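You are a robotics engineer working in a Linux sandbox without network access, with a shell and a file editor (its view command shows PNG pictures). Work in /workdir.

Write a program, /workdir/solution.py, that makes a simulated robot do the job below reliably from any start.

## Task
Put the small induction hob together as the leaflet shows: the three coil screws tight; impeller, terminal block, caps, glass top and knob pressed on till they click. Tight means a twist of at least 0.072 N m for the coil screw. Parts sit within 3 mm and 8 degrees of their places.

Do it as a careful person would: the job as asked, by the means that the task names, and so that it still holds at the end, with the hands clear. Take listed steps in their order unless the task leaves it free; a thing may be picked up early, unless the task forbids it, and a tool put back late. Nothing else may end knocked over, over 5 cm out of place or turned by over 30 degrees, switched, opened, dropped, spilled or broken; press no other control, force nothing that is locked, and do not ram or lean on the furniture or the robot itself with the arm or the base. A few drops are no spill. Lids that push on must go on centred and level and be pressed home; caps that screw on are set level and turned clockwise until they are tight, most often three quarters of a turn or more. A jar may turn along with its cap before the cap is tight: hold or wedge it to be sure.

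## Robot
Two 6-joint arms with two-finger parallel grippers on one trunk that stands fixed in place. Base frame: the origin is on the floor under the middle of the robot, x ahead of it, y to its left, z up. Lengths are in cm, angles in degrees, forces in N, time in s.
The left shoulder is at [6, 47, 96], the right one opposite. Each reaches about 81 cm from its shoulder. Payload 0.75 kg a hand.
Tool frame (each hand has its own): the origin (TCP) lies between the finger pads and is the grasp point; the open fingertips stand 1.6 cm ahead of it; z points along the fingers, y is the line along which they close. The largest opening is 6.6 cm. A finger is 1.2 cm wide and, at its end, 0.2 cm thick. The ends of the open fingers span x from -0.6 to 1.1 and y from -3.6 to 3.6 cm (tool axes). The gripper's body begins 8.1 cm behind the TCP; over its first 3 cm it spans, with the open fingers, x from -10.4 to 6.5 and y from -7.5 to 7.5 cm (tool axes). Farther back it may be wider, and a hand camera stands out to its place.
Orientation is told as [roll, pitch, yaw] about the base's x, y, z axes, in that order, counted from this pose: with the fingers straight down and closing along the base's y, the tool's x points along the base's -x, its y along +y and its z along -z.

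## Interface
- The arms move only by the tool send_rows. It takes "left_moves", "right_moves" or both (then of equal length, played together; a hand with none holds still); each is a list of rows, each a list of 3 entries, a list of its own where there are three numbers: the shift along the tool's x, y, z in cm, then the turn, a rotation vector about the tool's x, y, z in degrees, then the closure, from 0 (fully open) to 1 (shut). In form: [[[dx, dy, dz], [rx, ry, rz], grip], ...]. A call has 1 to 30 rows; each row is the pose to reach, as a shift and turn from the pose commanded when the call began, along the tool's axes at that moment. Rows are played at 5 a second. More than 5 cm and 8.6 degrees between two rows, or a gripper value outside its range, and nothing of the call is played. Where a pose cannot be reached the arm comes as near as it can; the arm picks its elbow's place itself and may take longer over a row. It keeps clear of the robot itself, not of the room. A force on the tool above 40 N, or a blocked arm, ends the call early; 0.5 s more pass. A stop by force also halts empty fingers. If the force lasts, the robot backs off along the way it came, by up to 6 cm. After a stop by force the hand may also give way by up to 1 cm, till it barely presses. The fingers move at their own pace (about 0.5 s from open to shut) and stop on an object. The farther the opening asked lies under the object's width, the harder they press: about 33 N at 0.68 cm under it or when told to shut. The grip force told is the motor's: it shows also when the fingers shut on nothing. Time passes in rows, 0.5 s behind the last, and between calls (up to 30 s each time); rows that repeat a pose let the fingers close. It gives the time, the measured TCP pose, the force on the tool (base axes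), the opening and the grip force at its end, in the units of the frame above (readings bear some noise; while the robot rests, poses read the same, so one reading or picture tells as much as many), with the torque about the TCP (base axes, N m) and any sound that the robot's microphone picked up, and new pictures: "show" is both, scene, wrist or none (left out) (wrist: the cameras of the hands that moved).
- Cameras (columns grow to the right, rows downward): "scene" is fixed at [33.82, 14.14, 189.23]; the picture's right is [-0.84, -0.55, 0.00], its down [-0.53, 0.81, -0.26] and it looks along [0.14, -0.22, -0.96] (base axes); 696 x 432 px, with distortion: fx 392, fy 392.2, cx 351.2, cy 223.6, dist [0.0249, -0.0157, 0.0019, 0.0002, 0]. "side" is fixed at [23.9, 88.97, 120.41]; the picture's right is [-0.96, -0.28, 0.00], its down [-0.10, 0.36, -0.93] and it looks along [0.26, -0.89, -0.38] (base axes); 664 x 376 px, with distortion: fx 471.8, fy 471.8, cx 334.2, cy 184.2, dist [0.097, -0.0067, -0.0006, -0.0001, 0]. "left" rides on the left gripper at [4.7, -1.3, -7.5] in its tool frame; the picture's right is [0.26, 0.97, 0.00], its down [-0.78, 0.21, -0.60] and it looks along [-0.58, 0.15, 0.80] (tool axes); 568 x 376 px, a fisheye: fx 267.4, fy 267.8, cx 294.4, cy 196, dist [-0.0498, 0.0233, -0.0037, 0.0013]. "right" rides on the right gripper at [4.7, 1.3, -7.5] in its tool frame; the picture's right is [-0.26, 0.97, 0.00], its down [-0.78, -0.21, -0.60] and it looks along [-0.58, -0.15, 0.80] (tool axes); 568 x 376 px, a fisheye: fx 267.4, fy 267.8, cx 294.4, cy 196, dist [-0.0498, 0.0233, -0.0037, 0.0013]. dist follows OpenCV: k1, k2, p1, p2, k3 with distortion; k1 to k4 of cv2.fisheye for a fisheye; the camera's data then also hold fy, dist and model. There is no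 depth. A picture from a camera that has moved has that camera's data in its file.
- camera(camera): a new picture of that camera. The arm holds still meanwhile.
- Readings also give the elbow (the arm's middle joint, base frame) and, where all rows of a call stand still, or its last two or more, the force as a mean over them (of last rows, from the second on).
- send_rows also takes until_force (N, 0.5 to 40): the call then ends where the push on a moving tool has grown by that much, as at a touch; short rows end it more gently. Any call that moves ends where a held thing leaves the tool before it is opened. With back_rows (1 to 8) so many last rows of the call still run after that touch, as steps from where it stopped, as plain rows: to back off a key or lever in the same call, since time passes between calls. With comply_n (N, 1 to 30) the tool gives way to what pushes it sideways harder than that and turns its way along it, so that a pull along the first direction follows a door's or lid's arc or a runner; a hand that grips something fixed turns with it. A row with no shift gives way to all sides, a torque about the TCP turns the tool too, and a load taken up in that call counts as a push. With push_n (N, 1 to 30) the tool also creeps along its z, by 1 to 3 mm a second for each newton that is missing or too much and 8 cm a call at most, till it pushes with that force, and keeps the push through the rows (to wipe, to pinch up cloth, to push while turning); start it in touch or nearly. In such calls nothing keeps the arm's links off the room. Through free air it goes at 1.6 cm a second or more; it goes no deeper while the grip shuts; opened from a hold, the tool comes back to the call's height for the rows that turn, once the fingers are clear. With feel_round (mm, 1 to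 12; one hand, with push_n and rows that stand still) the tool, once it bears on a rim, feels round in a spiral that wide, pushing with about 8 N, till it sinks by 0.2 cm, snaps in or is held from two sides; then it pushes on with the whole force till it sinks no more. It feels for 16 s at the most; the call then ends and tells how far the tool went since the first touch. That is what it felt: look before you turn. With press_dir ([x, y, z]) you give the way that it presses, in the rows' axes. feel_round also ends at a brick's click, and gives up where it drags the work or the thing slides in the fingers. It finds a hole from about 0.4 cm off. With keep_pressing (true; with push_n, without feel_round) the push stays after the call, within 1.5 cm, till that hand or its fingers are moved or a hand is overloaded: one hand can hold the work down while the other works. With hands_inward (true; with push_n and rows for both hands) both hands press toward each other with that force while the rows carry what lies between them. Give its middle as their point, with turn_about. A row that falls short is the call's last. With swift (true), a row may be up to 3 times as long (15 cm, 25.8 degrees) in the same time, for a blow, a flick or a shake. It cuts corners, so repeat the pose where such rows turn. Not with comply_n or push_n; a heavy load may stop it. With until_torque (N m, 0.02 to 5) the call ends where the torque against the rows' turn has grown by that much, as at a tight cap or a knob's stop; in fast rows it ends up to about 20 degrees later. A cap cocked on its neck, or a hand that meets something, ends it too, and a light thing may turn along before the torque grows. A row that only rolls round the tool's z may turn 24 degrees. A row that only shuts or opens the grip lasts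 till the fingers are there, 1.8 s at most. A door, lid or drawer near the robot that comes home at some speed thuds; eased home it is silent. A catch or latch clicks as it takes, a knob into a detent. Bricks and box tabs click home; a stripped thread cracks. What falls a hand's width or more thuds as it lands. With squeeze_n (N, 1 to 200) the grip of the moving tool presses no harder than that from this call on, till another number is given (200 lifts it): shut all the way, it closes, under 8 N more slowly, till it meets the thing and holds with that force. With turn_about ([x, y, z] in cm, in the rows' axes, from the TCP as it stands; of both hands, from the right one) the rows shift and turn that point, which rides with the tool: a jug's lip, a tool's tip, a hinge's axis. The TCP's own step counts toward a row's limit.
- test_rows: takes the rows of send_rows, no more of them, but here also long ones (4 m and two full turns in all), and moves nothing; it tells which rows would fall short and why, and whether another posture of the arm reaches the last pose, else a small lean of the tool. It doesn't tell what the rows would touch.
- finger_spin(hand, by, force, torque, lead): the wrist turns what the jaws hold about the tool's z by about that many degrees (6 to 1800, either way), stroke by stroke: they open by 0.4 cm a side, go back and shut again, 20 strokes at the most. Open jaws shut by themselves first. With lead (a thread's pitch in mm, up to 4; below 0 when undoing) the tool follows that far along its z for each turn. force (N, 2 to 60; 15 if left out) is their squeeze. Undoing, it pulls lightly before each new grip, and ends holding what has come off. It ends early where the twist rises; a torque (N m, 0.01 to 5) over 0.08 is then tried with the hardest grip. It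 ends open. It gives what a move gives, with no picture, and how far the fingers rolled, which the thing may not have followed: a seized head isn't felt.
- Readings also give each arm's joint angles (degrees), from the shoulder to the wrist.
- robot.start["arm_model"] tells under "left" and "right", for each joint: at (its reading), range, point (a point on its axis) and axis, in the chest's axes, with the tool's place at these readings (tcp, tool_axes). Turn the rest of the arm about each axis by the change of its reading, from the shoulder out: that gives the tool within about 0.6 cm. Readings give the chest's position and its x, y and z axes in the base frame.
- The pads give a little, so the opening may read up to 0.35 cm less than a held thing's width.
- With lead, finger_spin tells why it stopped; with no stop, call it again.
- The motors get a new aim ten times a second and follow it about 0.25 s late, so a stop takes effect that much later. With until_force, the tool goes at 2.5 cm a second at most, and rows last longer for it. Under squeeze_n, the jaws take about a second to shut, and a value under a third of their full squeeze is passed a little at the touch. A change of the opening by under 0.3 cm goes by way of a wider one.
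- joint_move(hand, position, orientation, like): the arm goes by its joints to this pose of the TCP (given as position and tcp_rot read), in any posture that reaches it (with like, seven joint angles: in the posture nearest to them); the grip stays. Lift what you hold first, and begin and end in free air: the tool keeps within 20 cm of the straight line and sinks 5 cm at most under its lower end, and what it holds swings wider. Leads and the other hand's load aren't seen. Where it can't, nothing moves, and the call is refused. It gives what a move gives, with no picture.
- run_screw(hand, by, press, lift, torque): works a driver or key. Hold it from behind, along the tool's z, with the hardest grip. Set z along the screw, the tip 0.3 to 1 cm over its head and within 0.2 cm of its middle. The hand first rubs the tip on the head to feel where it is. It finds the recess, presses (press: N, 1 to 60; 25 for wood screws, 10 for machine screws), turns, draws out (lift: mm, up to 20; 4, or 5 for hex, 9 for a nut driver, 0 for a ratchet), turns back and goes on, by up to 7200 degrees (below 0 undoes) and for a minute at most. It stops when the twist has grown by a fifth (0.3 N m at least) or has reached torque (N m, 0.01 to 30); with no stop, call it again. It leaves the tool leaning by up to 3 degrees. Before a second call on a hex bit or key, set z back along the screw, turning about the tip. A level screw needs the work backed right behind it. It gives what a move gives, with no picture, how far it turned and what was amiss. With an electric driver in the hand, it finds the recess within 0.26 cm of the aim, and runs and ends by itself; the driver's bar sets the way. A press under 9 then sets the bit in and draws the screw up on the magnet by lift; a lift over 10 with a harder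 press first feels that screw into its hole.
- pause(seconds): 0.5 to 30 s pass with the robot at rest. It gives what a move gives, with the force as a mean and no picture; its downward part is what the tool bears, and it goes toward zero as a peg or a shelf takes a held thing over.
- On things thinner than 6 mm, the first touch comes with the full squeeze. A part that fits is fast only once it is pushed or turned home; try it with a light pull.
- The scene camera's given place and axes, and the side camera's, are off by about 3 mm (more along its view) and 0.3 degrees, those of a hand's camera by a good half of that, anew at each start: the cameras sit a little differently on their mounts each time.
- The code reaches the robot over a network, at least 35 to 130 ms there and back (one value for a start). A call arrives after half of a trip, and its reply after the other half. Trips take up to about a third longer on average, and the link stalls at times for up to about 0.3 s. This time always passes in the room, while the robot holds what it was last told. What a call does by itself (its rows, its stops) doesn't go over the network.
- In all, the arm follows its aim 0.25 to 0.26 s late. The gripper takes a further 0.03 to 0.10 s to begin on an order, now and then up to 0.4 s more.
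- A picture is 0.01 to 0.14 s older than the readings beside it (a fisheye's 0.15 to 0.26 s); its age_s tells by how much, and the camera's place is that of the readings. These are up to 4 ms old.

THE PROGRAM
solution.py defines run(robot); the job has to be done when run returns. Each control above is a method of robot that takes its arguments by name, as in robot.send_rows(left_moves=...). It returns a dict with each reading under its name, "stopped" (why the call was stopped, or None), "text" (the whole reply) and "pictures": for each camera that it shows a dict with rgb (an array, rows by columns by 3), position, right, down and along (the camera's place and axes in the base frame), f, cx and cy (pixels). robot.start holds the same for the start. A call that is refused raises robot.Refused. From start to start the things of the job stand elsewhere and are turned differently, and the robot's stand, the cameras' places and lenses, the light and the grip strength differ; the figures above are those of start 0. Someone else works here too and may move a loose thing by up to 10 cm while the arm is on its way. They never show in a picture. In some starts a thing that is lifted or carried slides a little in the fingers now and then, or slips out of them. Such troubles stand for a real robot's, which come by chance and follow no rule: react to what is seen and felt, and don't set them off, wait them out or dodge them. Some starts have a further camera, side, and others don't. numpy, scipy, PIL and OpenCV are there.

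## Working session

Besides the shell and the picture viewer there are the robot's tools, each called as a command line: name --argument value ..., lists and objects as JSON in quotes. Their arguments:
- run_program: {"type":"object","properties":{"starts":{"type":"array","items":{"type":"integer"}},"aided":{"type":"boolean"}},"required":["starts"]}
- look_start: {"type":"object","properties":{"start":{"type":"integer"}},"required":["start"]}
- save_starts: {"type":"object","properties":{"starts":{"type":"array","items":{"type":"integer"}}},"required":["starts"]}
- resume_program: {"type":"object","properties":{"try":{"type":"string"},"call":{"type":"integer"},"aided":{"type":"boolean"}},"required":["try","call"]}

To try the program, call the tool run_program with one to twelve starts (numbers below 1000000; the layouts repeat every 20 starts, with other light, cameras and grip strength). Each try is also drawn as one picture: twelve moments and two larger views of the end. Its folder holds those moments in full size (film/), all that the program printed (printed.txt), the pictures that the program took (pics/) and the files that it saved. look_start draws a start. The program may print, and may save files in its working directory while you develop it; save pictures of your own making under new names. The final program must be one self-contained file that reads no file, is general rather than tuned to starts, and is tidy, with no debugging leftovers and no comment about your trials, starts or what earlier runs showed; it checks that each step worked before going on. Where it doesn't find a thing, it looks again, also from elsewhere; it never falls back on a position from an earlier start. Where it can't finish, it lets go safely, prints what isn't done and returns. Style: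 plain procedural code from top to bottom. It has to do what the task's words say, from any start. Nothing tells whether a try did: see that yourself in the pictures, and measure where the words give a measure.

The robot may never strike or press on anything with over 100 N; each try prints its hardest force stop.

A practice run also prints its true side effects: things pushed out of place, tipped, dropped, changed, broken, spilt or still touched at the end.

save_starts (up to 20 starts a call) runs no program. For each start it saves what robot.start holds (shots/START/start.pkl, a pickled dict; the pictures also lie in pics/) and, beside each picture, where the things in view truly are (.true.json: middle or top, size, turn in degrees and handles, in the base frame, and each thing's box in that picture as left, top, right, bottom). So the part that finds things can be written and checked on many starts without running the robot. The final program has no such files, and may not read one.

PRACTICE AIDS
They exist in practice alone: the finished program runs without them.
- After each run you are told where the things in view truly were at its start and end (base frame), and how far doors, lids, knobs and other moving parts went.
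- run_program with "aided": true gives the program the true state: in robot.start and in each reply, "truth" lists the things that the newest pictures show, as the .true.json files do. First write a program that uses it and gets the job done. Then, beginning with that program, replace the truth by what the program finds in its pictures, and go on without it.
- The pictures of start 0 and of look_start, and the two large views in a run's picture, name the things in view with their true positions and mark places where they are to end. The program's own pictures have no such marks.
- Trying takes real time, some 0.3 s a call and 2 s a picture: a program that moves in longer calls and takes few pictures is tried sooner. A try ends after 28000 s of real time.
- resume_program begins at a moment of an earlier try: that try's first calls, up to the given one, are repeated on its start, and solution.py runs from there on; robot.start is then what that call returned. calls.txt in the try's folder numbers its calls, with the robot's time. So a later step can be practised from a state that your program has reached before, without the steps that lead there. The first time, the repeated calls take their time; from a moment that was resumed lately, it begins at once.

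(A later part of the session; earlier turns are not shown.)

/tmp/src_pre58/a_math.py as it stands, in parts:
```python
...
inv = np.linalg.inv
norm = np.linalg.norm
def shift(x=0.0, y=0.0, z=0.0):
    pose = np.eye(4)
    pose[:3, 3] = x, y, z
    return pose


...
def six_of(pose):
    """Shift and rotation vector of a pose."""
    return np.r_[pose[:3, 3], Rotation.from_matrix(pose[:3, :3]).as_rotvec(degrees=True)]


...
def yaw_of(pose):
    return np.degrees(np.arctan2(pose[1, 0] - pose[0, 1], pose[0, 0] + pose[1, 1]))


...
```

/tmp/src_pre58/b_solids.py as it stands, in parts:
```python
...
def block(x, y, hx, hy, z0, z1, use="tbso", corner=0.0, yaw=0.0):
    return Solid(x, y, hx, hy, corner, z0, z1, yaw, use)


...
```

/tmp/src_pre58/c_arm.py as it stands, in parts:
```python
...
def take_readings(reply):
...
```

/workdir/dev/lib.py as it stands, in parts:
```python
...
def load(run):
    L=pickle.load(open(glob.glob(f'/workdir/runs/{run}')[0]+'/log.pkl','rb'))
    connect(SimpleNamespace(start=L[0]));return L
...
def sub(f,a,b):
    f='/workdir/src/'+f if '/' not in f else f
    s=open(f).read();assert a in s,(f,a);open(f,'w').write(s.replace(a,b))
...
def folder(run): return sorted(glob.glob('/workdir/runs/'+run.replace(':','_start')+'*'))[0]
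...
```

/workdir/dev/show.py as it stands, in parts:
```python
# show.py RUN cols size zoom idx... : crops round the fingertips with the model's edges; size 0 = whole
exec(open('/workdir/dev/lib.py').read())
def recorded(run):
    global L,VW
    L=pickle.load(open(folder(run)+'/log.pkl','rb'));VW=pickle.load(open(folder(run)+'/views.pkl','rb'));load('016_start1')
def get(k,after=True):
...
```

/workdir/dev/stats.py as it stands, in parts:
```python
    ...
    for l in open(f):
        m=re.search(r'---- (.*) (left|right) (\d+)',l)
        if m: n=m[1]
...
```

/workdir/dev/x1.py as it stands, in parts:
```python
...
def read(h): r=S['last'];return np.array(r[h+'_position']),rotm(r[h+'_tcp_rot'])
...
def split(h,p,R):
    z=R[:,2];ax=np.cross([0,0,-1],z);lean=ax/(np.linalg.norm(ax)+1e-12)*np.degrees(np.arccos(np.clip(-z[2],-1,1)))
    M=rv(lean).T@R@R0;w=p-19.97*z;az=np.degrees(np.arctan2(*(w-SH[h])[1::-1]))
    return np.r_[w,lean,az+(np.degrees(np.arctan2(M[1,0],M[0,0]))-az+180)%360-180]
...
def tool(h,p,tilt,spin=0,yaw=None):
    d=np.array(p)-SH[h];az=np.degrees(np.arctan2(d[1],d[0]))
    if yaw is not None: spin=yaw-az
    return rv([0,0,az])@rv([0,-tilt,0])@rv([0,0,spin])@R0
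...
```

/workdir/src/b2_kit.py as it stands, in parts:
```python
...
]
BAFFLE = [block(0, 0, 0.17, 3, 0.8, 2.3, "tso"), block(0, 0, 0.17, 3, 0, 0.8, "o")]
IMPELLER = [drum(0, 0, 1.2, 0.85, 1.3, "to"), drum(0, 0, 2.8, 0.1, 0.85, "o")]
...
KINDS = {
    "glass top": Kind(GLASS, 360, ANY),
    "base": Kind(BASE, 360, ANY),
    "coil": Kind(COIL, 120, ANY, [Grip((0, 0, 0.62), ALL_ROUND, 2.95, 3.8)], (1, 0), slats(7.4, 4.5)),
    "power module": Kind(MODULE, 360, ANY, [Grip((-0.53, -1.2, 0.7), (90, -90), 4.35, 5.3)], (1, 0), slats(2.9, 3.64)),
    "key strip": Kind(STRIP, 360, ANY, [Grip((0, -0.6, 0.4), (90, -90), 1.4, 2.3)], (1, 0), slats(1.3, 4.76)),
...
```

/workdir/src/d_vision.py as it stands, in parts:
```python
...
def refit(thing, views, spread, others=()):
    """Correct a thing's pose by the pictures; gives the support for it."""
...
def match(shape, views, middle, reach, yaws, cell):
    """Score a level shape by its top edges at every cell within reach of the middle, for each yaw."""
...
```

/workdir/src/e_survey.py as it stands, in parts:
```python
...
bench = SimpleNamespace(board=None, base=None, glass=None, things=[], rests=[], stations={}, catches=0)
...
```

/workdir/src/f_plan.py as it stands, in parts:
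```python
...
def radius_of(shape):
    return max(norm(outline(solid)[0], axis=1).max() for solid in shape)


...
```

```bash
cd /workdir && for s in 37 38 39 40 41 42 43 44 45 46; do echo == $s; awk '/---- air baffle/{f=1} /STATE t5/{f=0} f' runs/059_start$s/notes.txt | grep -v confirm | cut -c1-150 | head -$([ $s = 45 ] && echo 70 || echo 16) | grep "refit\|in hand\|lowered\|seated\|sits\|closed\|SETBACK"; done
```

```text
== 37
433 c246 v43 refit air baffle 0.87 [-0. 0.05 -0. -0. -0. -0.06]
441 c253 v43 closed [ 0.05 0.05 -0.03] 0.2
450 c257 v44 in hand 0.54 [-0.05 0. 0.02 -0.36 -1.43 0.26] [0.54 0.45]
453 c259 v45 in hand 0.59 [-0.03 0.01 0.02 -0.16 -0.98 -0.28] [0.59 0.47]
457 c264 v45 lowered 3.45 [0.05 0.14 1.27] [-2.2 -4.8 6.1]
468 c276 v45 lowered 2.33 [0.12 0.03 0.05] [-7.4 -8.6 7.7]
472 c277 v45 seated [ 0.17 0.01 -0.04]
477 c282 v46 refit air baffle 0.91 [ 0.05 -0.01 -0.05 0.13 0.57 -0.2 ]
477 c282 v46 sits 1.01 [ 0.05 -0.01 -0.05 0.13 0.57 -0.2 ]
== 38
441 c247 v43 refit air baffle 0.89 [-0.01 0.03 -0. -0. -0. -0.03]
449 c254 v43 closed [ 0.05 0.01 -0.02] 0.17
458 c258 v44 in hand 0.69 [-0.03 0. 0.01 -0.26 -1.9 0.41] [0.69 0.55]
460 c260 v45 in hand 0.74 [-0.02 0. 0.01 -0.1 -0.64 -0.08] [0.74 0.59]
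470 c271 v45 lowered 2.62 [0.15 0.05 0.13] [-5.5 -7.3 5.9]
474 c272 v45 seated [0.15 0.06 0.07]
480 c277 v46 refit air baffle 0.93 [ 0. 0.02 -0.02 -0.26 -0.26 -0.02]
480 c277 v46 sits 1.03 [ 0. 0.02 -0.02 -0.26 -0.26 -0.02]
== 39
437 c247 v43 refit air baffle 0.88 [ 0.04 -0. -0. -0. -0. -0.07]
445 c254 v43 closed [ 0.08 0.08 -0.06] 0.19
454 c258 v44 in hand 0.74 [-0.03 -0. 0.01 -0.32 -1.57 0.25] [0.74 0.63]
456 c260 v45 in hand 0.75 [-0.02 -0.01 0.01 -0.2 -0.64 -0.02] [0.75 0.65]
468 c274 v45 lowered 3.81 [0.11 0.04 0.1 ] [-1.9 -2. 7. ]
472 c275 v45 seated [0.15 0.04 0.04]
478 c280 v46 refit air baffle 0.93 [ 0. 0.01 -0.03 -0.02 -0.48 -0.04]
478 c280 v46 sits 1.03 [ 0. 0.01 -0.03 -0.02 -0.48 -0.04]
== 40
506 c280 v55 refit air baffle 0.9 [ 0.05 0.05 -0. -0. -0. 0.01]
516 c290 v55 closed [ 0.08 -0.05 0.03] 0.23
524 c294 v56 in hand 0.64 [-0.07 -0. 0.02 -0.52 -1.82 -0.07] [0.64 0.52]
527 c296 v57 in hand 0.71 [-0.04 0.01 0.02 -0.14 -0.96 -0.21] [0.71 0.63]
533 c303 v57 lowered 4.72 [0.14 0.04 0.97] [-1.5 -0.6 6. ]
542 c314 v57 lowered 3.36 [ 0.12 -0.01 0.01] [-4.2 -5.2 6.3]
546 c315 v57 seated [ 0.07 0.02 -0.13]
551 c320 v58 refit air baffle 0.92 [-0. -0. -0.05 0.18 -0.15 -0.14]
551 c320 v58 sits 1.02 [-0. -0. -0.05 0.18 -0.15 -0.14]
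== 41
398 c234 v41 refit air baffle 0.87 [ 0.01 0.02 -0. -0. -0. 0.17]
405 c241 v41 closed [ 0.08 0.02 -0.01] 0.24
414 c245 v42 in hand 0.65 [-0.01 -0. 0.01 -0.19 -1.99 0.61] [0.65 0.52]
416 c247 v43 in hand 0.69 [-0.03 -0. 0.01 -0.27 -0.86 -0.12] [0.69 0.55]
425 c258 v43 lowered 3.47 [ 0.07 0.06 -0.04] [-6.3 -7.1 6.6]
430 c259 v43 seated [ 0.14 0.09 -0.07]
435 c264 v44 refit air baffle 0.93 [-0.02 0.04 -0.01 -0.61 -0.71 0.09]
435 c264 v44 sits 1.03 [-0.02 0.04 -0.01 -0.61 -0.71 0.09]
== 42
415 c252 v43 refit air baffle 0.9 [-0.03 -0.02 -0. -0. -0. 0.17]
422 c259 v43 closed [0.09 0.05 0.03] 0.18
431 c263 v44 in hand 0.61 [-0.08 0. 0.01 -0.27 -0.72 0.59] [0.61 0.54]
434 c265 v45 in hand 0.66 [-0.04 0. 0.01 -0.18 -0.61 -0.2 ] [0.66 0.58]
441 c274 v45 lowered 5.27 [0.09 0.08 1.23] [-6.8 -6.7 7.5]
450 c286 v45 lowered 2.89 [0.09 0.05 0.05] [-1.9 -2.2 6.1]
454 c287 v45 seated [ 0.11 -0.01 0.01]
459 c292 v46 refit air baffle 0.93 [ 0. 0.03 0.01 -0.13 -0.18 -0.35]
459 c292 v46 sits 1.03 [ 0. 0.03 0.01 -0.13 -0.18 -0.35]
== 43
418 c245 v43 refit air baffle 0.89 [-0. 0.01 -0. -0. -0. -0.1 ]
426 c252 v43 closed [ 0.09 -0.04 0.01] 0.2
435 c256 v44 in hand 0.74 [-0.04 0.01 0.02 -0.09 -1.31 0.51] [0.74 0.63]
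437 c258 v45 in hand 0.82 [-0.03 0.01 0.02 -0.21 -0.87 -0.36] [0.82 0.68]
447 c270 v45 lowered 4.38 [0.06 0.04 0.05] [-5.4 -4.9 8.1]
451 c271 v45 seated [ 0.08 0.04 -0. ]
457 c276 v46 refit air baffle 0.92 [ 0.02 0.02 -0.02 -0.23 0.12 -0.23]
457 c276 v46 sits 1.02 [ 0.02 0.02 -0.02 -0.23 0.12 -0.23]
== 44
413 c244 v43 refit air baffle 0.88 [ 0.04 0.05 -0. -0. -0. 0.03]
420 c252 v43 closed [0.09 0.05 0.06] 0.23
429 c256 v44 in hand 0.69 [-0.05 -0. 0.01 -0.47 -1.52 -0.17] [0.69 0.6 ]
431 c258 v45 in hand 0.84 [-0.02 -0.01 -0. -0.31 -0.91 0.09] [0.84 0.71]
440 c269 v45 lowered 4.16 [0.1 0.03 0.04] [-3.2 -5.4 6.9]
444 c270 v45 seated [ 0.13 0.01 -0.14]
449 c275 v46 refit air baffle 0.91 [-0.01 0.03 -0.03 -0.12 -0.48 -0.32]
449 c275 v46 sits 1.01 [-0.01 0.03 -0.03 -0.12 -0.48 -0.32]
== 45
434 c248 v43 refit air baffle 0.88 [-0. 0.03 -0. -0. -0. 0.01]
443 c256 v43 closed [ 0.11 -0.05 0.22] 0.17
451 c260 v44 in hand 0.6 [-0.03 -0.01 0.01 -0.51 -1.95 -0.42] [0.6 0.47]
454 c262 v45 in hand 0.7 [-0.02 -0. 0.01 -0.18 -1.02 -0.08] [0.7 0.56]
460 c269 v45 lowered 2.38 [0. 0.03 0.96] [-3.2 -4. 7.4]
464 c274 v45 lowered 0.66 [ 0.07 -0.04 1.18] [-3.5 -5. 5.6]
468 c279 v45 lowered 2.69 [0.07 0.07 0.97] [0.9 2.6 8.9]
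471 c281 v46 in hand 0.65 [-0.01 -0. 0.01 -0.02 -0.3 -0.1 ] [0.65 0.48]
473 c283 v47 in hand 0.65 [-0.01 0. 0.01 -0.04 -0.42 -0.19] [0.65 0.55]
478 c289 v47 lowered 3.69 [0.16 0.01 1.26] [-6.4 -7.2 7.6]
485 c297 v47 lowered 4.24 [0.08 0.13 1.26] [-1.2 -0.7 6.7]
491 c304 v47 lowered 2.93 [0.1 0.02 0.86] [-1.8 -2.1 7.6]
493 c306 v48 in hand 0.63 [-0.02 -0.01 0.02 -0.13 -0.83 -0.16] [0.63 0.5 ]
496 c308 v49 in hand 0.67 [-0. -0. 0.01 0.1 0.02 0.16] [0.67 0.51]
502 c315 v49 lowered 2.74 [-0.09 0.05 0.76] [-7.8 -7.6 6.3]
508 c322 v49 lowered 4.77 [0.14 0.06 1.24] [ 0.3 -0.4 9.1]
516 c332 v49 lowered 3.65 [0.1 0.09 1.25] [-0.5 -0.5 8. ]
519 c334 v50 in hand 0.6 [-0. -0. 0.01 0. -0.39 -0.11] [0.6 0.48]
521 c336 v51 in hand 0.65 [-0. -0.01 0. 0.02 -0.08 0.14] [0.65 0.52]
528 c344 v51 lowered 0.8 [-0.1 0.05 0.75] [-2.4 -2.9 6. ]
535 c352 v51 lowered 4.79 [0.13 0.08 1.23] [-5.7 -6.5 9.3]
542 c360 v51 lowered 1.75 [-0.01 0.13 0.79] [-4.4 -3.7 7.3]
554 c369 v51 lowered 0.3 [ 0.08 -0.03 0.32] [-3.4 -0.4 6. ]
554 c369 v51 SETBACK the air baffle does not go in 
637 c406 v64 refit air baffle 0.87 [-0.1 0.1 -0. -0. -0. -2.43]
646 c414 v64 closed [-0.11 0.14 -0.08] 0.17
654 c418 v65 in hand 0.64 [-0.15 0.03 0.01 0.58 1.87 3.36] [0.64 0.54]
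657 c420 v66 in hand 0.63 [-0.02 0.01 0. 0.23 0.49 -0.18] [0.63 0.57]
664 c428 v66 lowered 1.92 [-0.24 0.21 0.47] [-7.1 -6.9 7. ]
670 c436 v66 lowered 2.3 [-0.18 0.21 0.61] [-9.2 -8.7 7.2]
675 c441 v66 lowered 4.38 [0.15 0.16 0.98] [-1.8 -2.7 8.7]
677 c443 v67 in hand 0.69 [-0.02 0. -0.01 -0.02 0.73 -0.11] [0.69 0.57]
680 c445 v68 in hand 0.68 [ 0. 0. -0. 0.09 0.27 -0.11] [0.68 0.51]
686 c453 v68 lowered 4.57 [0.06 0.06 1.05] [-2.8 -2.8 6.7]
695 c463 v68 lowered 2.45 [ 0.12 -0.01 0.58] [-0.3 -0.2 7.1]
701 c470 v68 lowered 4.72 [0.07 0.05 1.04] [-4.4 -4.6 9. ]
703 c472 v69 in hand 0.67 [-0.03 0. -0. 0.21 1.44 -0.09] [0.67 0.55]
706 c474 v70 in hand 0.69 [ 0.01 0. -0. 0.35 0.64 -0.12] [0.69 0.57]
712 c482 v70 lowered 2.33 [-0.17 0.16 0.68] [-5.8 -6.8 6.3]
716 c486 v70 lowered 0.86 [ 0.06 -0.04 0.73] [-3.1 -3.2 7.1]
720 c491 v70 lowered 2.0 [-0.02 -0.05 0.74] [-4.4 -4. 6.8]
== 46
423 c255 v43 refit air baffle 0.92 [ 0.01 -0.01 -0. -0. -0. 0.04]
432 c263 v43 closed [ 0. -0.06 -0.01] 0.16
440 c267 v44 in hand 0.56 [-0.03 -0. 0.01 -0.02 -0.46 0.58] [0.56 0.5 ]
443 c269 v45 in hand 0.72 [-0.01 -0. 0.01 -0.36 -1.8 -0.19] [0.72 0.63]
451 c280 v45 lowered 3.3 [0.14 0.04 0.06] [-5.3 -5.4 6. ]
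455 c281 v45 seated [ 0.14 0. -0.02]
460 c286 v46 refit air baffle 0.9 [ 0.01 0.03 -0. -0.13 -0.18 0.15]
460 c286 v46 sits 1.0 [ 0.01 0.03 -0. -0.13 -0.18 0.15]
```

```bash
cd /workdir && python dev/show.py 059:45 3 230 3 44 45 45n 43 49n 90 && echo ok
```

```text
ok
```

View /tmp/a.png

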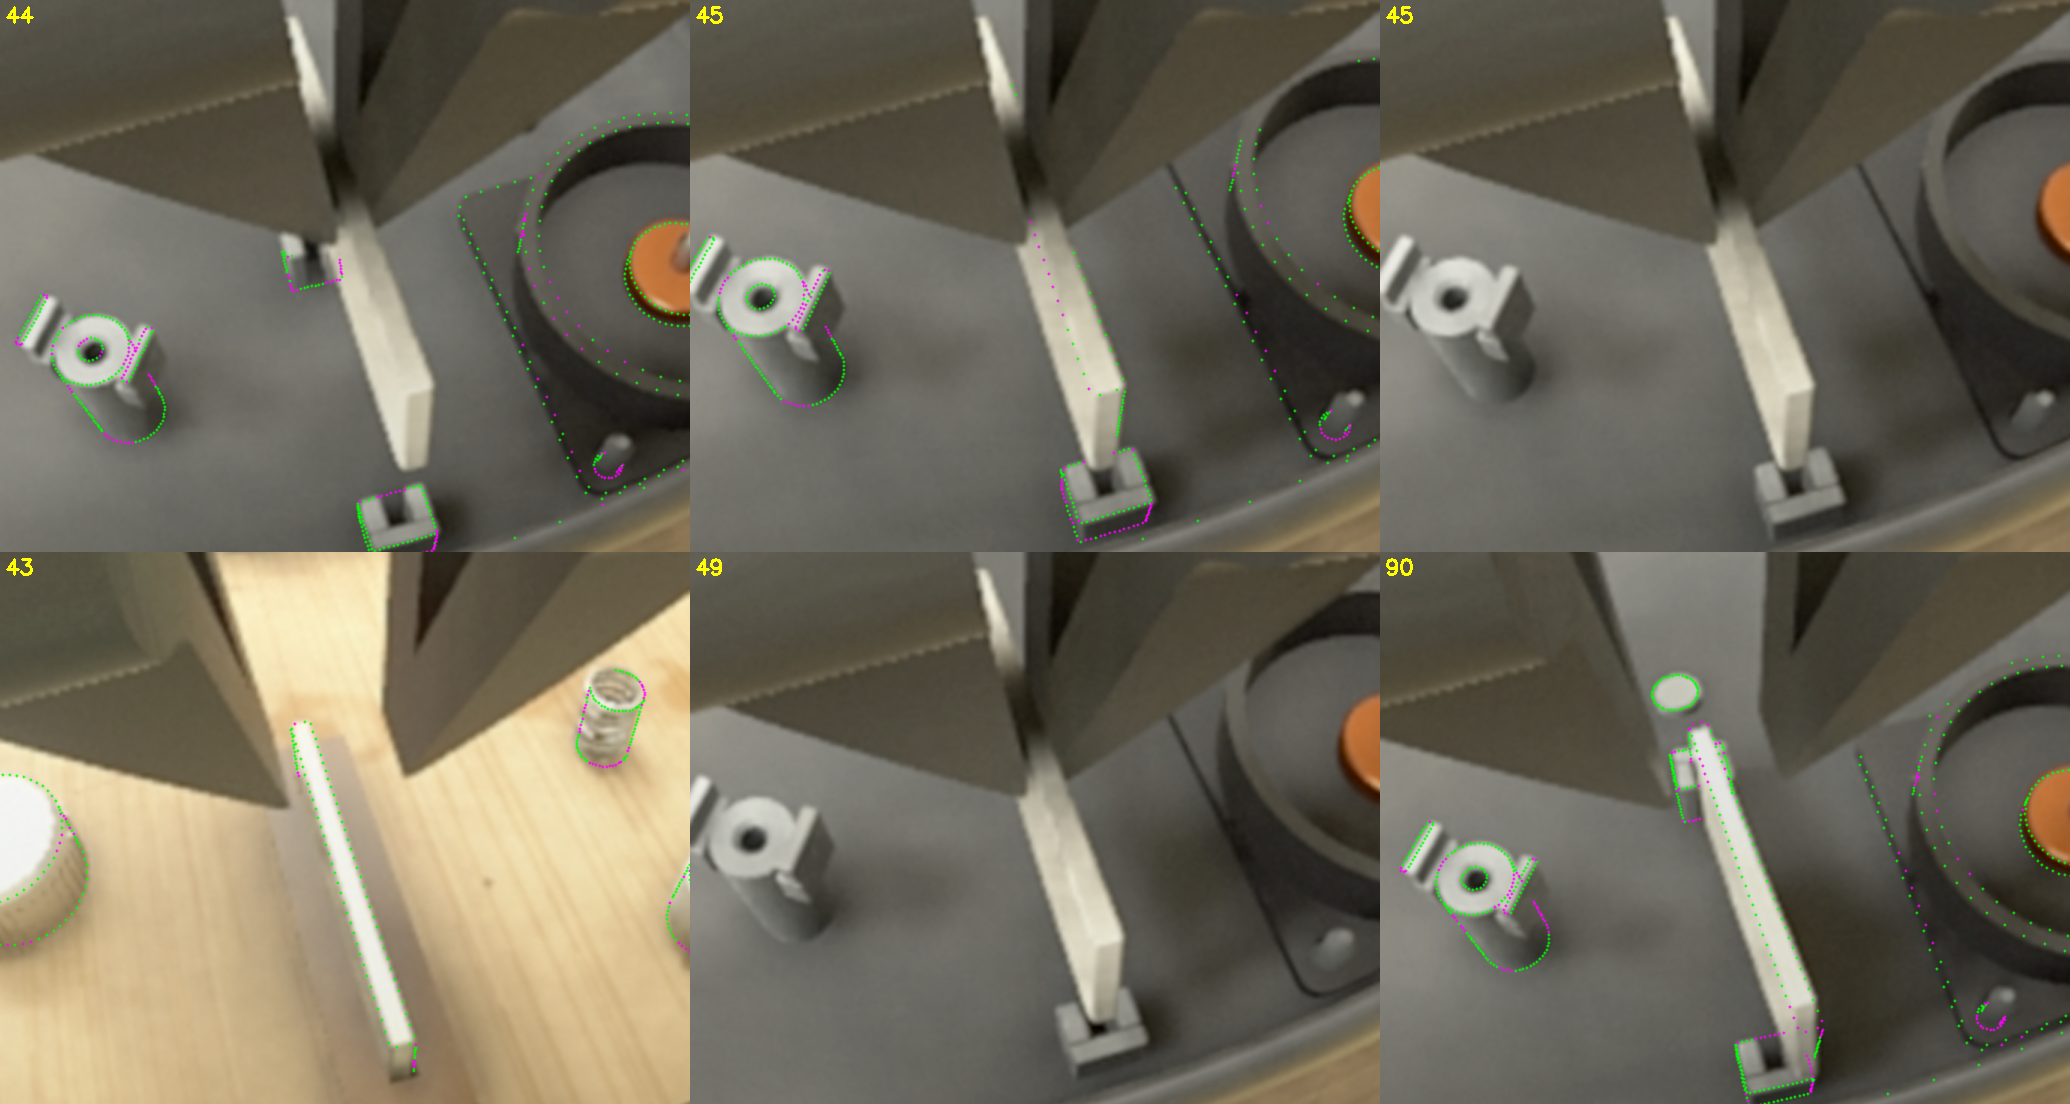

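```bash
cd /workdir && grep -h -o '{[^{]*baffle[^}]*}' -r shots/*/pics/*.true.json start0/pics/* 2>/dev/null | head -2; python - <<'E'
import json,glob
for f in glob.glob('/workdir/shots/*/pics/*.true.json')[:8]:
    d=json.load(open(f))
    for t in (d if isinstance(d,list) else d.get('things',d.values())):
        if 'baffle' in str(t): print(t);break
E
cat > dev/baf.py <<'E'
exec(open('/workdir/dev/show.py').read())
note=lambda *a:None
for s,k in ((37,44),(38,44),(39,44),(40,56),(41,42),(42,44),(43,44),(44,44),(45,44),(46,44)):
    recorded(f'059:{s}')
    out=[]
    for kk in (k,k+1):
        v=get(kk);arm=v.arm
        held=VW[k+1]['held'][arm.name]
        part=[t for t in bench.things if t.name=='air baffle'][0]
        for sh in ([block(0,0,.17,3,0,2.3)],[block(0,0,.15,3,0,2.3)],[block(0,0,.15,3,0,2.2)]):
            part.shape=sh;p0=part.pose=v.tool.pose@held
            for _ in range(2): sup=refit(part,[v],(.03,.15,.08,4,1.3,2),bench.things)
            out.append((round(sup,2),six_of(inv(p0)@part.pose)))
    print(s,*[f'{a} {b}' for a,b in out[3:]],sep=' | ')
E
python dev/baf.py
```

```text
{"name": "air baffle", "centre": [46.8, -41.5, 76.3], "size": [6.0, 0.3, 2.3], "yaw": -90.0, "tilt": 0, "foot_top_z": [75.2, 77.5]}
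{"name": "air baffle", "centre": [46.8, -41.5, 76.3], "size": [6.0, 0.3, 2.3], "yaw": -90.0, "tilt": 0, "foot_top_z": [75.2, 77.5], "box": [238, 150, 272, 162]}
{'name': 'air baffle', 'centre': [46.8, -41.5, 76.3], 'size': [6.0, 0.3, 2.3], 'yaw': -90.0, 'tilt': 0, 'foot_top_z': [75.2, 77.5], 'box': [405, 144, 414, 156]}
{'name': 'air baffle', 'centre': [46.8, -41.5, 76.3], 'size': [6.0, 0.3, 2.3], 'yaw': -90.0, 'tilt': 0, 'foot_top_z': [75.2, 77.5], 'box': [420, 153, 432, 166]}
{'name': 'air baffle', 'centre': [46.8, -41.5, 76.3], 'size': [6.0, 0.3, 2.3], 'yaw': -90.0, 'tilt': 0, 'foot_top_z': [75.2, 77.5], 'box': [219, 97, 269, 115]}
{'name': 'air baffle', 'centre': [46.8, -41.5, 76.3], 'size': [6.0, 0.3, 2.3], 'yaw': -90.0, 'tilt': 0, 'foot_top_z': [75.2, 77.5], 'box': [43, 120, 69, 140]}
{'name': 'air baffle', 'centre': [46.8, -41.5, 76.3], 'size': [6.0, 0.3, 2.3], 'yaw': -90.0, 'tilt': 0, 'foot_top_z': [75.2, 77.5], 'box': [350, 133, 354, 145]}
{'name': 'air baffle', 'centre': [46.8, -41.5, 76.3], 'size': [6.0, 0.3, 2.3], 'yaw': -90.0, 'tilt': 0, 'foot_top_z': [75.2, 77.5], 'box': [418, 177, 428, 186]}
{'name': 'air baffle', 'centre': [46.8, -41.5, 76.3], 'size': [6.0, 0.3, 2.3], 'yaw': -90.0, 'tilt': 0, 'foot_top_z': [75.2, 77.5], 'box': [235, 122, 284, 137]}
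{'name': 'air baffle', 'centre': [46.8, -41.5, 76.3], 'size': [6.0, 0.3, 2.3], 'yaw': -90.0, 'tilt': 0, 'foot_top_z': [75.2, 77.5], 'box': [18, 115, 47, 137]}
37 | 0.71 [ 0.04  0.02 -0.    0.35 -1.1   0.18] | 0.79 [ 0.02 -0.02  0.01 -0.26 -0.36  0.01] | 0.75 [ 0.02 -0.04  0.02 -1.24 -0.05 -0.07]
38 | 0.8 [ 0.03 -0.01 -0.01 -0.3  -0.77  0.03] | 0.89 [ 0.01 -0.04  0.   -0.54 -0.07 -0.04] | 0.87 [ 0.01 -0.05  0.01 -1.49  0.43 -0.25]
39 | 0.82 [ 0.03  0.01 -0.01  0.08 -0.8   0.05] | 0.89 [ 0.02 -0.03 -0.   -0.5  -0.2   0.01] | 0.9 [ 0.01 -0.04  0.   -1.4   0.25 -0.12]
40 | 0.79 [ 0.04 -0.02  0.   -0.27 -1.15 -0.05] | 0.82 [ 0.02 -0.05  0.02 -0.58 -0.64 -0.  ] | 0.82 [ 0.02 -0.06  0.03 -1.54 -0.33 -0.05]
41 | 0.76 [ 0.03  0.03 -0.02  0.33 -0.81  0.24] | 0.88 [ 0.01 -0.06  0.   -0.87 -0.32 -0.07] | 0.89 [ 0.01 -0.07  0.01 -1.82  0.15 -0.24]
42 | 0.79 [ 0.03  0.05 -0.    0.61 -0.99  0.28] | 0.85 [ 0.02  0.02  0.02  0.74 -0.37  0.21] | 0.87 [ 0.02  0.    0.03 -0.4   0.01  0.05]
43 | 0.88 [ 0.03  0.04 -0.01  0.55 -0.88  0.14] | 0.88 [ 0.02  0.    0.02  0.28 -0.33 -0.01] | 0.88 [ 0.02 -0.02  0.03 -0.71  0.04 -0.16]
44 | 0.87 [ 0.05 -0.03  0.   -0.42 -0.9  -0.32] | 0.89 [ 0.03 -0.06  0.02 -0.68 -0.4  -0.29] | 0.89 [ 0.03 -0.07  0.03 -1.66  0.02 -0.43]
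45 | 0.78 [ 0.04 -0.08 -0.02 -1.5  -0.66 -0.47] | 0.84 [ 0.02 -0.11  0.   -1.82 -0.11 -0.5 ] | 0.83 [ 0.02 -0.13  0.01 -2.76  0.24 -0.65]
46 | 0.78 [ 0.03  0.02 -0.01  0.15 -0.9   0.24] | 0.85 [ 0.01 -0.07  0.   -0.99 -0.41  0.01] | 0.87 [ 0.01 -0.08  0.01 -1.92 -0.02 -0.1 ]
```

```bash
cd /workdir && cat > dev/baf2.py <<'E'
exec(open('/workdir/dev/show.py').read())
import re
note=lambda *a:None
for s in range(37,47):
    recorded(f'059:{s}')
    on=False
    for l in open(folder(f'059:{s}')+'/notes.txt'):
        if '---- air baffle' in l: on=True;print(s,l.strip())
        if 'STATE t5' in l: break
        if on and ('lowered' in l or 'seated' in l):
            c,k=map(int,re.match(r'\d+ c(\d+) v(\d+)',l).groups())
            if 'held' not in VW[k]: continue
            v=get(k);arm=v.arm;held=VW[k]['held'][arm.name]
            part=[t for t in bench.things if t.name=='air baffle'][0]
            part.shape=[block(0,0,.15,3,0,2.3)]
            for _ in range(2): sup=refit(part,[v],(.03,.15,.08,4,1.3,2),bench.things)
            h2=inv(v.tool.pose)@part.pose
            take_readings(L[c])
            seat=bench.base.pose@shift(2.5,-7.5,1.2)
            print('  ',c,l.split()[3],round(yaw_of(seat)),six_of(inv(seat)@arm.pose@held),six_of(inv(seat)@arm.pose@h2),round(sup,2))
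E
python dev/baf2.py
```

```text
37 425 c243 v42 ---- air baffle right 14 1.59
   264 lowered -91 [-0.14  0.05  1.27  0.59  0.06  0.15] [-0.12  0.03  1.28  0.33 -0.3   0.16] 0.79
   276 lowered -91 [ 0.01  0.12  0.05  0.59  0.24 -0.25] [ 0.04  0.1   0.06  0.33 -0.12 -0.24] 0.79
   277 seated -91 [-0.01  0.17 -0.04  0.6   0.16  0.23] [ 0.01  0.15 -0.03  0.34 -0.2   0.24] 0.79
38 433 c244 v42 ---- air baffle right 14 1.53
   271 lowered -90 [-0.05  0.15  0.13 -0.39  0.19 -0.01] [-0.04  0.12  0.13 -0.93  0.12 -0.05] 0.89
   272 seated -90 [-0.06  0.15  0.07 -0.39  0.09 -0.13] [-0.05  0.12  0.07 -0.93  0.03 -0.17] 0.89
39 429 c244 v42 ---- air baffle right 14 1.43
   274 lowered -90 [-0.04  0.11  0.1  -0.32  0.66 -0.02] [-0.03  0.08  0.1  -0.82  0.46 -0.  ] 0.89
   275 seated -90 [-0.05  0.15  0.04 -0.22  0.57  0.06] [-0.03  0.12  0.03 -0.72  0.36  0.07] 0.89
40 498 c277 v54 ---- air baffle right 14 1.45
   303 lowered -90 [-0.05  0.14  0.97 -0.09 -0.03 -0.31] [-0.02  0.1   0.99 -0.67 -0.67 -0.31] 0.82
   314 lowered -90 [ 0.01  0.07  0.01 -1.23  0.17  0.04] [ 0.03  0.03  0.04 -1.81 -0.47  0.04] 0.82
   315 seated -90 [-0.02  0.07 -0.13 -1.15 -0.04  0.5 ] [ 0.    0.02 -0.11 -1.73 -0.68  0.51] 0.82
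41 390 c231 v40 ---- air baffle right 14 1.56
   258 lowered -91 [-0.07  0.07 -0.04 -0.41  0.65 -0.09] [-0.05  0.01 -0.04 -1.29  0.33 -0.16] 0.88
   259 seated -91 [-0.09  0.14 -0.07 -0.31  0.55 -0.21] [-0.08  0.08 -0.06 -1.18  0.23 -0.27] 0.88
42 407 c249 v42 ---- air baffle right 14 1.58
   274 lowered -90 [-0.08  0.09  1.23  0.43 -0.05 -0.07] [-0.07  0.12  1.24  1.17 -0.43  0.14] 0.85
   286 lowered -90 [-0.05  0.04  0.05  0.01  0.09 -0.04] [-0.04  0.06  0.07  0.75 -0.28  0.17] 0.85
   287 seated -90 [ 0.01  0.11  0.01  0.12  0.01 -0.06] [ 0.03  0.14  0.03  0.86 -0.36  0.15] 0.85
43 410 c242 v42 ---- air baffle right 14 1.75
   270 lowered -90 [-0.04  0.06  0.05  0.48 -0.18 -0.04] [-0.02  0.06  0.07  0.76 -0.5  -0.05] 0.88
   271 seated -90 [-0.04  0.08 -0.    0.47 -0.48  0.09] [-0.02  0.08  0.02  0.75 -0.8   0.08] 0.88
44 405 c241 v42 ---- air baffle right 14 1.42
   269 lowered -90 [-0.03  0.1   0.04 -0.57  0.73 -0.14] [-0.01  0.04  0.07 -1.26  0.33 -0.42] 0.89
   270 seated -90 [-0.01  0.13 -0.14 -0.66  0.74  0.25] [ 0.01  0.07 -0.11 -1.35  0.34 -0.03] 0.89
45 426 c245 v42 ---- air baffle right 14 1.41
   269 lowered -90 [-0.03  0.01  0.96  1.24 -0.41  0.41] [-0.02 -0.11  0.96 -0.58 -0.52 -0.1 ] 0.84
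   274 lowered -90 [ 0.14  0.07  1.18  1.66 -0.79  0.13] [ 0.15 -0.04  1.18 -0.16 -0.9  -0.39] 0.84
   279 lowered -90 [-0.02 -0.02  0.97  1.24 -0.32  0.13] [-0.   -0.14  0.97 -0.58 -0.43 -0.37] 0.84
   289 lowered -90 [ 0.09  0.06  1.26  0.23 -0.14 -0.26] [ 0.11 -0.15  1.26 -3.08 -0.14 -1.19] 0.83
   297 lowered -90 [-0.09 -0.07  1.26 -0.37 -0.15  0.03] [-0.07 -0.27  1.26 -3.69 -0.17 -0.9 ] 0.83
   304 lowered -90 [-0.07  0.25  0.86  0.54 -0.33  0.  ] [-0.05  0.05  0.86 -2.77 -0.34 -0.93] 0.83
   315 lowered -90 [ 0.04 -0.19  0.76 -0.15 -0.76  0.1 ] [ 0.06 -0.4   0.76 -3.63 -0.75 -0.88] 0.81
   322 lowered -90 [-0.17  0.25  1.24  0.53 -0.05  0.22] [-0.15  0.04  1.23 -2.96 -0.04 -0.74] 0.81
   332 lowered -90 [-0.24  0.16  1.25  0.22  0.34  0.09] [-0.22 -0.05  1.25 -3.27  0.35 -0.86] 0.81
   344 lowered -90 [ 0.09 -0.2   0.75  0.09  0.06  0.35] [ 0.1  -0.45  0.75 -4.02  0.12 -0.65] 0.81
   352 lowered -90 [-0.14  0.24  1.22  1.11  0.37 -0.2 ] [-0.13 -0.01  1.22 -3.01  0.46 -1.19] 0.81
   360 lowered -90 [ 0.02 -0.06  0.79  0.71 -0.13  0.12] [ 0.03 -0.31  0.79 -3.4  -0.05 -0.89] 0.81
   369 lowered -90 [36.97 -0.3  -0.77 -0.55  0.28 89.84] [37.22 -0.29 -0.77 -3.84 -2.88 88.81] 0.81
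45 612 c404 v63 ---- air baffle right 14 1.43
   428 lowered -90 [-0.21 -0.24  0.48 -0.3  -0.94  0.35] [-0.12 -0.35  0.57 -6.17 -0.38  4.05] 0.83
   436 lowered -90 [-0.21 -0.18  0.61  2.06 -1.95  0.46] [-0.12 -0.3   0.7  -3.84 -1.47  4.11] 0.83
   441 lowered -90 [-0.16  0.15  0.98  2.24 -0.88  0.2 ] [-0.07  0.04  1.07 -3.63 -0.4   3.91] 0.83
   453 lowered -90 [-0.06  0.07  1.05 -0.1  -0.14 -0.05] [ 0.03 -0.04  1.14 -4.81  0.69  3.47] 0.85
   463 lowered -90 [ 0.06  0.07  0.58 -0.16 -0.53 -0.07] [ 0.15 -0.04  0.67 -4.89  0.3   3.43] 0.85
   470 lowered -90 [-0.05 -0.02  1.04 -0.51 -0.08 -0.12] [ 0.04 -0.13  1.13 -5.22  0.76  3.4 ] 0.85
   482 lowered -90 [-0.12 -0.27  0.68 -0.62 -0.8   0.15] [-0.04 -0.35  0.75 -3.36  0.55  3.74] 0.85
   486 lowered -90 [ 0.09 -0.04  0.73 -0.06 -1.32 -0.05] [ 0.16 -0.12  0.8  -2.81  0.02  3.52] 0.85
   491 lowered -90 [ 0.1  -0.17  0.74 -0.37 -1.34  0.15] [ 0.18 -0.24  0.81 -3.12 -0.    3.72] 0.85
   502 lowered -90 [-0.29 -0.25  0.73  0.08 -0.12  0.24] [-0.21 -0.32  0.8  -2.46  1.57  3.68] 0.83
   508 lowered -90 [-0.16  0.04  0.94  1.27 -0.77 -0.04] [-0.08 -0.03  1.01 -1.29  0.88  3.4 ] 0.83
   514 lowered -90 [ 0.09  0.18  0.8   1.73 -1.39 -0.09] [ 0.16  0.12  0.87 -0.85  0.25  3.34] 0.83
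   524 lowered -90 [37.14 -0.21 -0.42 -0.29  0.36 91.68] [37.2  -0.13 -0.35 -3.63 -0.36 95.1 ] 0.83
45 812 c559 v84 ---- air baffle right 14 1.46
   587 lowered -90 [-0.1   0.07  0.48 -0.5  -0.25 -0.06] [ 0.01  0.01  0.6  -1.68  1.28  3.32] 0.82
   594 lowered -90 [-0.03  0.08  0.51 -0.58 -0.55  0.07] [ 0.08  0.02  0.62 -1.77  0.98  3.44] 0.82
   603 lowered -90 [-0.03  0.03  0.5  -0.88 -0.48 -0.11] [ 0.08 -0.02  0.61 -2.07  1.06  3.26] 0.82
   618 lowered -90 [ 0.03  0.11  0.34 -0.63 -0.31 -0.22] [ 0.14  0.02  0.46 -1.61  1.27  2.88] 0.8
   619 seated -90 [ 0.07  0.21  0.32 -0.74 -0.22 -0.3 ] [ 0.18  0.12  0.44 -1.72  1.36  2.8 ] 0.8
   626 lowered -90 [ 0.03  0.04  0.28 -1.49  0.22 -0.29] [ 0.14 -0.05  0.39 -2.46  1.81  2.8 ] 0.8
   627 seated -90 [ 0.04  0.13  0.27 -1.5   0.21 -0.19] [ 0.15  0.04  0.38 -2.46  1.81  2.9 ] 0.8
   631 lowered -90 [ 0.13 -0.12  0.26 -2.09  0.07 -0.02] [ 0.24 -0.21  0.38 -3.07  1.68  3.06] 0.8
   632 seated -90 [ 0.19 -0.18  0.2  -2.19 -0.04  0.16] [ 0.3  -0.27  0.32 -3.17  1.57  3.24] 0.8
46 416 c252 v42 ---- air baffle right 14 1.76
   280 lowered -90 [-0.04  0.14  0.06  0.78  0.27  0.04] [-0.03  0.07  0.06 -0.21 -0.14  0.05] 0.85
   281 seated -90 [-0.    0.14 -0.02  0.79  0.27  0.14] [ 0.01  0.07 -0.02 -0.2  -0.14  0.15] 0.85
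```

```bash
cd /workdir && python - <<'E'
exec(open('/workdir/dev/lib.py').read())
sub('b2_kit.py','BAFFLE = [block(0, 0, 0.17, 3, 0.8, 2.3, "tso"), block(0, 0, 0.17, 3, 0, 0.8, "o")]','BAFFLE = [block(0, 0, 0.15, 3, 0, 2.3)]')
import re,collections
D=collections.defaultdict(list)
for f in sorted(glob.glob('/workdir/runs/05[3-9]_*/notes.txt')):
    for l in open(f):
        m=re.search(r'---- (.*) (left|right)',l)
        if m: name=m.group(1)
        m=re.search(r'sits ([\d.]+) \[(.*)\]',l)
        if m: D[name].append([float(m.group(1)),*map(float,m.group(2).split())])
for n,d in D.items():
    d=np.array(d);print(n,len(d),'sup',np.percentile(d[:,0],[0,10,50]),'pos',np.percentile(norm(d[:,1:4],axis=1),[50,90,100]),'tilt',np.percentile(norm(d[:,4:6],axis=1),[50,90,100]),'yaw',np.percentile(abs(d[:,6]),[50,90,100]),'r',round(radius_of(KINDS[n].shape),1))
E
sed -n '/---- coil/,$p' runs/059_start46/notes.txt | cut -c1-200 | head -40; python dev/show.py 059:46 4 0 1 101n 102n 103n 104n 108n 109n 114n 115n
```

```text
fan frame 18 sup [0.75 0.8  0.85] pos [0.07 0.08 0.1 ] tilt [1.04 1.42 1.82] yaw [0.27 0.37 0.45] r 4.8
air baffle 18 sup [0.84 1.01 1.02] pos [0.03 0.06 0.18] tilt [0.46 0.9  3.88] yaw [0.15 0.33 4.25] r 3.0
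power module 18 sup [0.76 0.77 0.79] pos [0.07 0.09 0.1 ] tilt [0.93 1.21 1.31] yaw [0.09 0.27 0.49] r 7.3
key strip 17 sup [0.94 0.96 0.98] pos [0.1  0.12 0.13] tilt [0.21 0.34 0.45] yaw [0.08 0.13 0.22] r 8.6
spring 35 sup [0.57 0.81 0.86] pos [0.06 0.09 0.23] tilt [0.66 1.41 1.75] yaw [0. 0. 0.] r 0.6
coil 21 sup [0.84 0.86 0.88] pos [0.13 0.36 0.43] tilt [0.43 2.44 2.5 ] yaw [0.49 1.34 1.61] r 8.9
screw 48 sup [0.65 0.75 0.85] pos [0.04 0.07 0.47] tilt [ 0.29  0.51 43.26] yaw [0.  0.  0.2] r 0.4
sensor holder 12 sup [0.92 0.93 0.95] pos [0.07 0.08 0.08] tilt [1.24 1.35 1.57] yaw [0. 0. 0.] r 0.8
heat sensor 11 sup [0.9  0.91 0.96] pos [0.06 0.11 0.13] tilt [0.62 0.84 0.87] yaw [0. 0. 0.] r 0.8
1074 c738 v102 ---- coil right 35 5.94
1080 c740 v103 refit coil 0.8 [-0. -0. 0.03 -0. -0. 0.07]
1085 c745 v103 at grasp [ 0.02 -0.03 -0.05] [-5.3 -4.9 2.5]
1086 c746 v103 soft 3.0 5.4
1087 c747 v103 closed [ 0. -0.05 -0.1 ] 2.96
1093 c751 v103 >> stopped in row 9 (right hand): the held thing left the tool; the commanded pose is now the measured one
1095 c751 v103 SETBACK stopped in row 9 (right hand): the held thing left the tool; the commanded pose is now the measured one 
1151 c787 v115 board [ 0.01 -0.02 -0. 0. -0. 0.03]
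1151 c787 v115 find glass top [0.92 0.71] [59.11 37.16 75.28] [59.12 37.16 75.27]
1151 c787 v115 find base [0.64 0.47] [54.36 -0.3 75.22] [54.36 -0.35 75.2 ]
1151 c787 v115 find coil [0.26 0.21] [ 64.04 -25.08 76.38] [ 45.85 -39.34 74.88]
1151 c787 v115 find screwdriver [0.78 0.46] [40.01 38.62 75.21] [38.45 35.58 75.21]
1151 c787 v115 find knob [0.97 0.5 ] [ 41.38 -38.52 75.21] [ 41.42 -32.36 75.21]
1151 c787 v115 find sensor holder [0.97 0.61] [ 53.45 -42.98 75.21] [ 41.39 -32.03 75.2 ]
1151 c787 v115 find heat sensor [0.99 0.41] [ 41.39 -32.05 75.31] [ 41.11 -25.41 75.31]
1151 c787 v115 find screw [0.77 0.76 0.74 0.31] [ 41.31 -21.08 75.21] [ 41.3 -17.09 75.21] [ 41.37 -25.06 75.21] [41.2 -6.55 75.21]
1207 c813 v127 find glass top [0.92 0.7 ] [59.13 37.16 75.28] [59.15 37.15 75.28]
1207 c813 v127 find base [0.62 0.45] [54.36 -0.31 75.23] [54.36 -0.32 75.23]
1207 c813 v127 find coil [0.25 0.24] [ 65.51 -24.11 75.61] [73.26 22.53 75.32]
1207 c813 v127 find screwdriver [0.76 0.46] [40.01 38.61 75.22] [38.45 35.59 75.21]
1207 c813 v127 find knob [0.97 0.46] [ 41.39 -38.51 75.2 ] [ 41.53 -32.01 75.21]
1207 c813 v127 find sensor holder [0.98 0.62] [ 53.46 -42.99 75.21] [ 41.38 -32.03 75.2 ]
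1207 c813 v127 find heat sensor [0.99 0.4 ] [ 41.39 -32.05 75.31] [ 41.21 -21.4 75.31]
1207 c813 v127 find screw [0.82 0.75 0.75 0.35] [ 41.32 -21.03 75.21] [ 41.35 -25.03 75.21] [ 41.28 -17.06 75.21] [41.19 -6.56 75.21]
1277 c839 v139 find glass top [0.92 0.68] [59.14 37.16 75.28] [59.17 37.15 75.28]
1277 c839 v139 find base [0.63 0.46] [54.37 -0.29 75.22] [54.37 -0.3 75.22]
1277 c839 v139 find coil [0.25 0.21] [ 64.22 -23.36 75.51] [73.07 22.27 75.03]
1277 c839 v139 find screwdriver [0.77 0.45] [40.02 38.61 75.22] [38.46 35.56 75.21]
1277 c839 v139 find knob [0.96 0.53] [ 41.4 -38.52 75.2 ] [ 41.64 -32.44 75.21]
1277 c839 v139 find sensor holder [0.97 0.63] [ 53.46 -42.99 75.21] [ 41.38 -32.04 75.21]
1277 c839 v139 find heat sensor [1. 0.39] [ 41.39 -32.05 75.31] [ 40.96 -17.28 75.31]
1277 c839 v139 find screw [0.82 0.72 0.72 0.3 ] [ 41.32 -21.03 75.21] [ 41.35 -25.05 75.21] [ 41.27 -17.07 75.21] [69.13 -7.55 75.21]
1277 c839 v139 SETBACK the coil is nowhere to be seen 
1347 c874 v151 board [ 0.01 0.01 -0. 0. -0. -0.01]
1347 c874 v151 find glass top [0.93 0.72] [59.12 37.15 75.28] [59.13 37.16 75.28]
1347 c874 v151 find base [0.65 0.47] [54.38 -0.3 75.22] [54.39 -0.3 75.21]
1347 c874 v151 find coil [0.26 0.2 ] [ 64.26 -24.92 75.98] [ 45.74 -38.87 76.31]
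1347 c874 v151 find screwdriver [0.78 0.43] [40.04 38.62 75.21] [58.91 24.14 75.21]
1347 c874 v151 find knob [0.97 0.51] [ 41.4 -38.5 75.21] [ 41.42 -32.36 75.21]
1347 c874 v151 find sensor holder [0.93 0.61] [ 53.45 -42.99 75.21] [ 41.41 -32.03 75.2 ]
```

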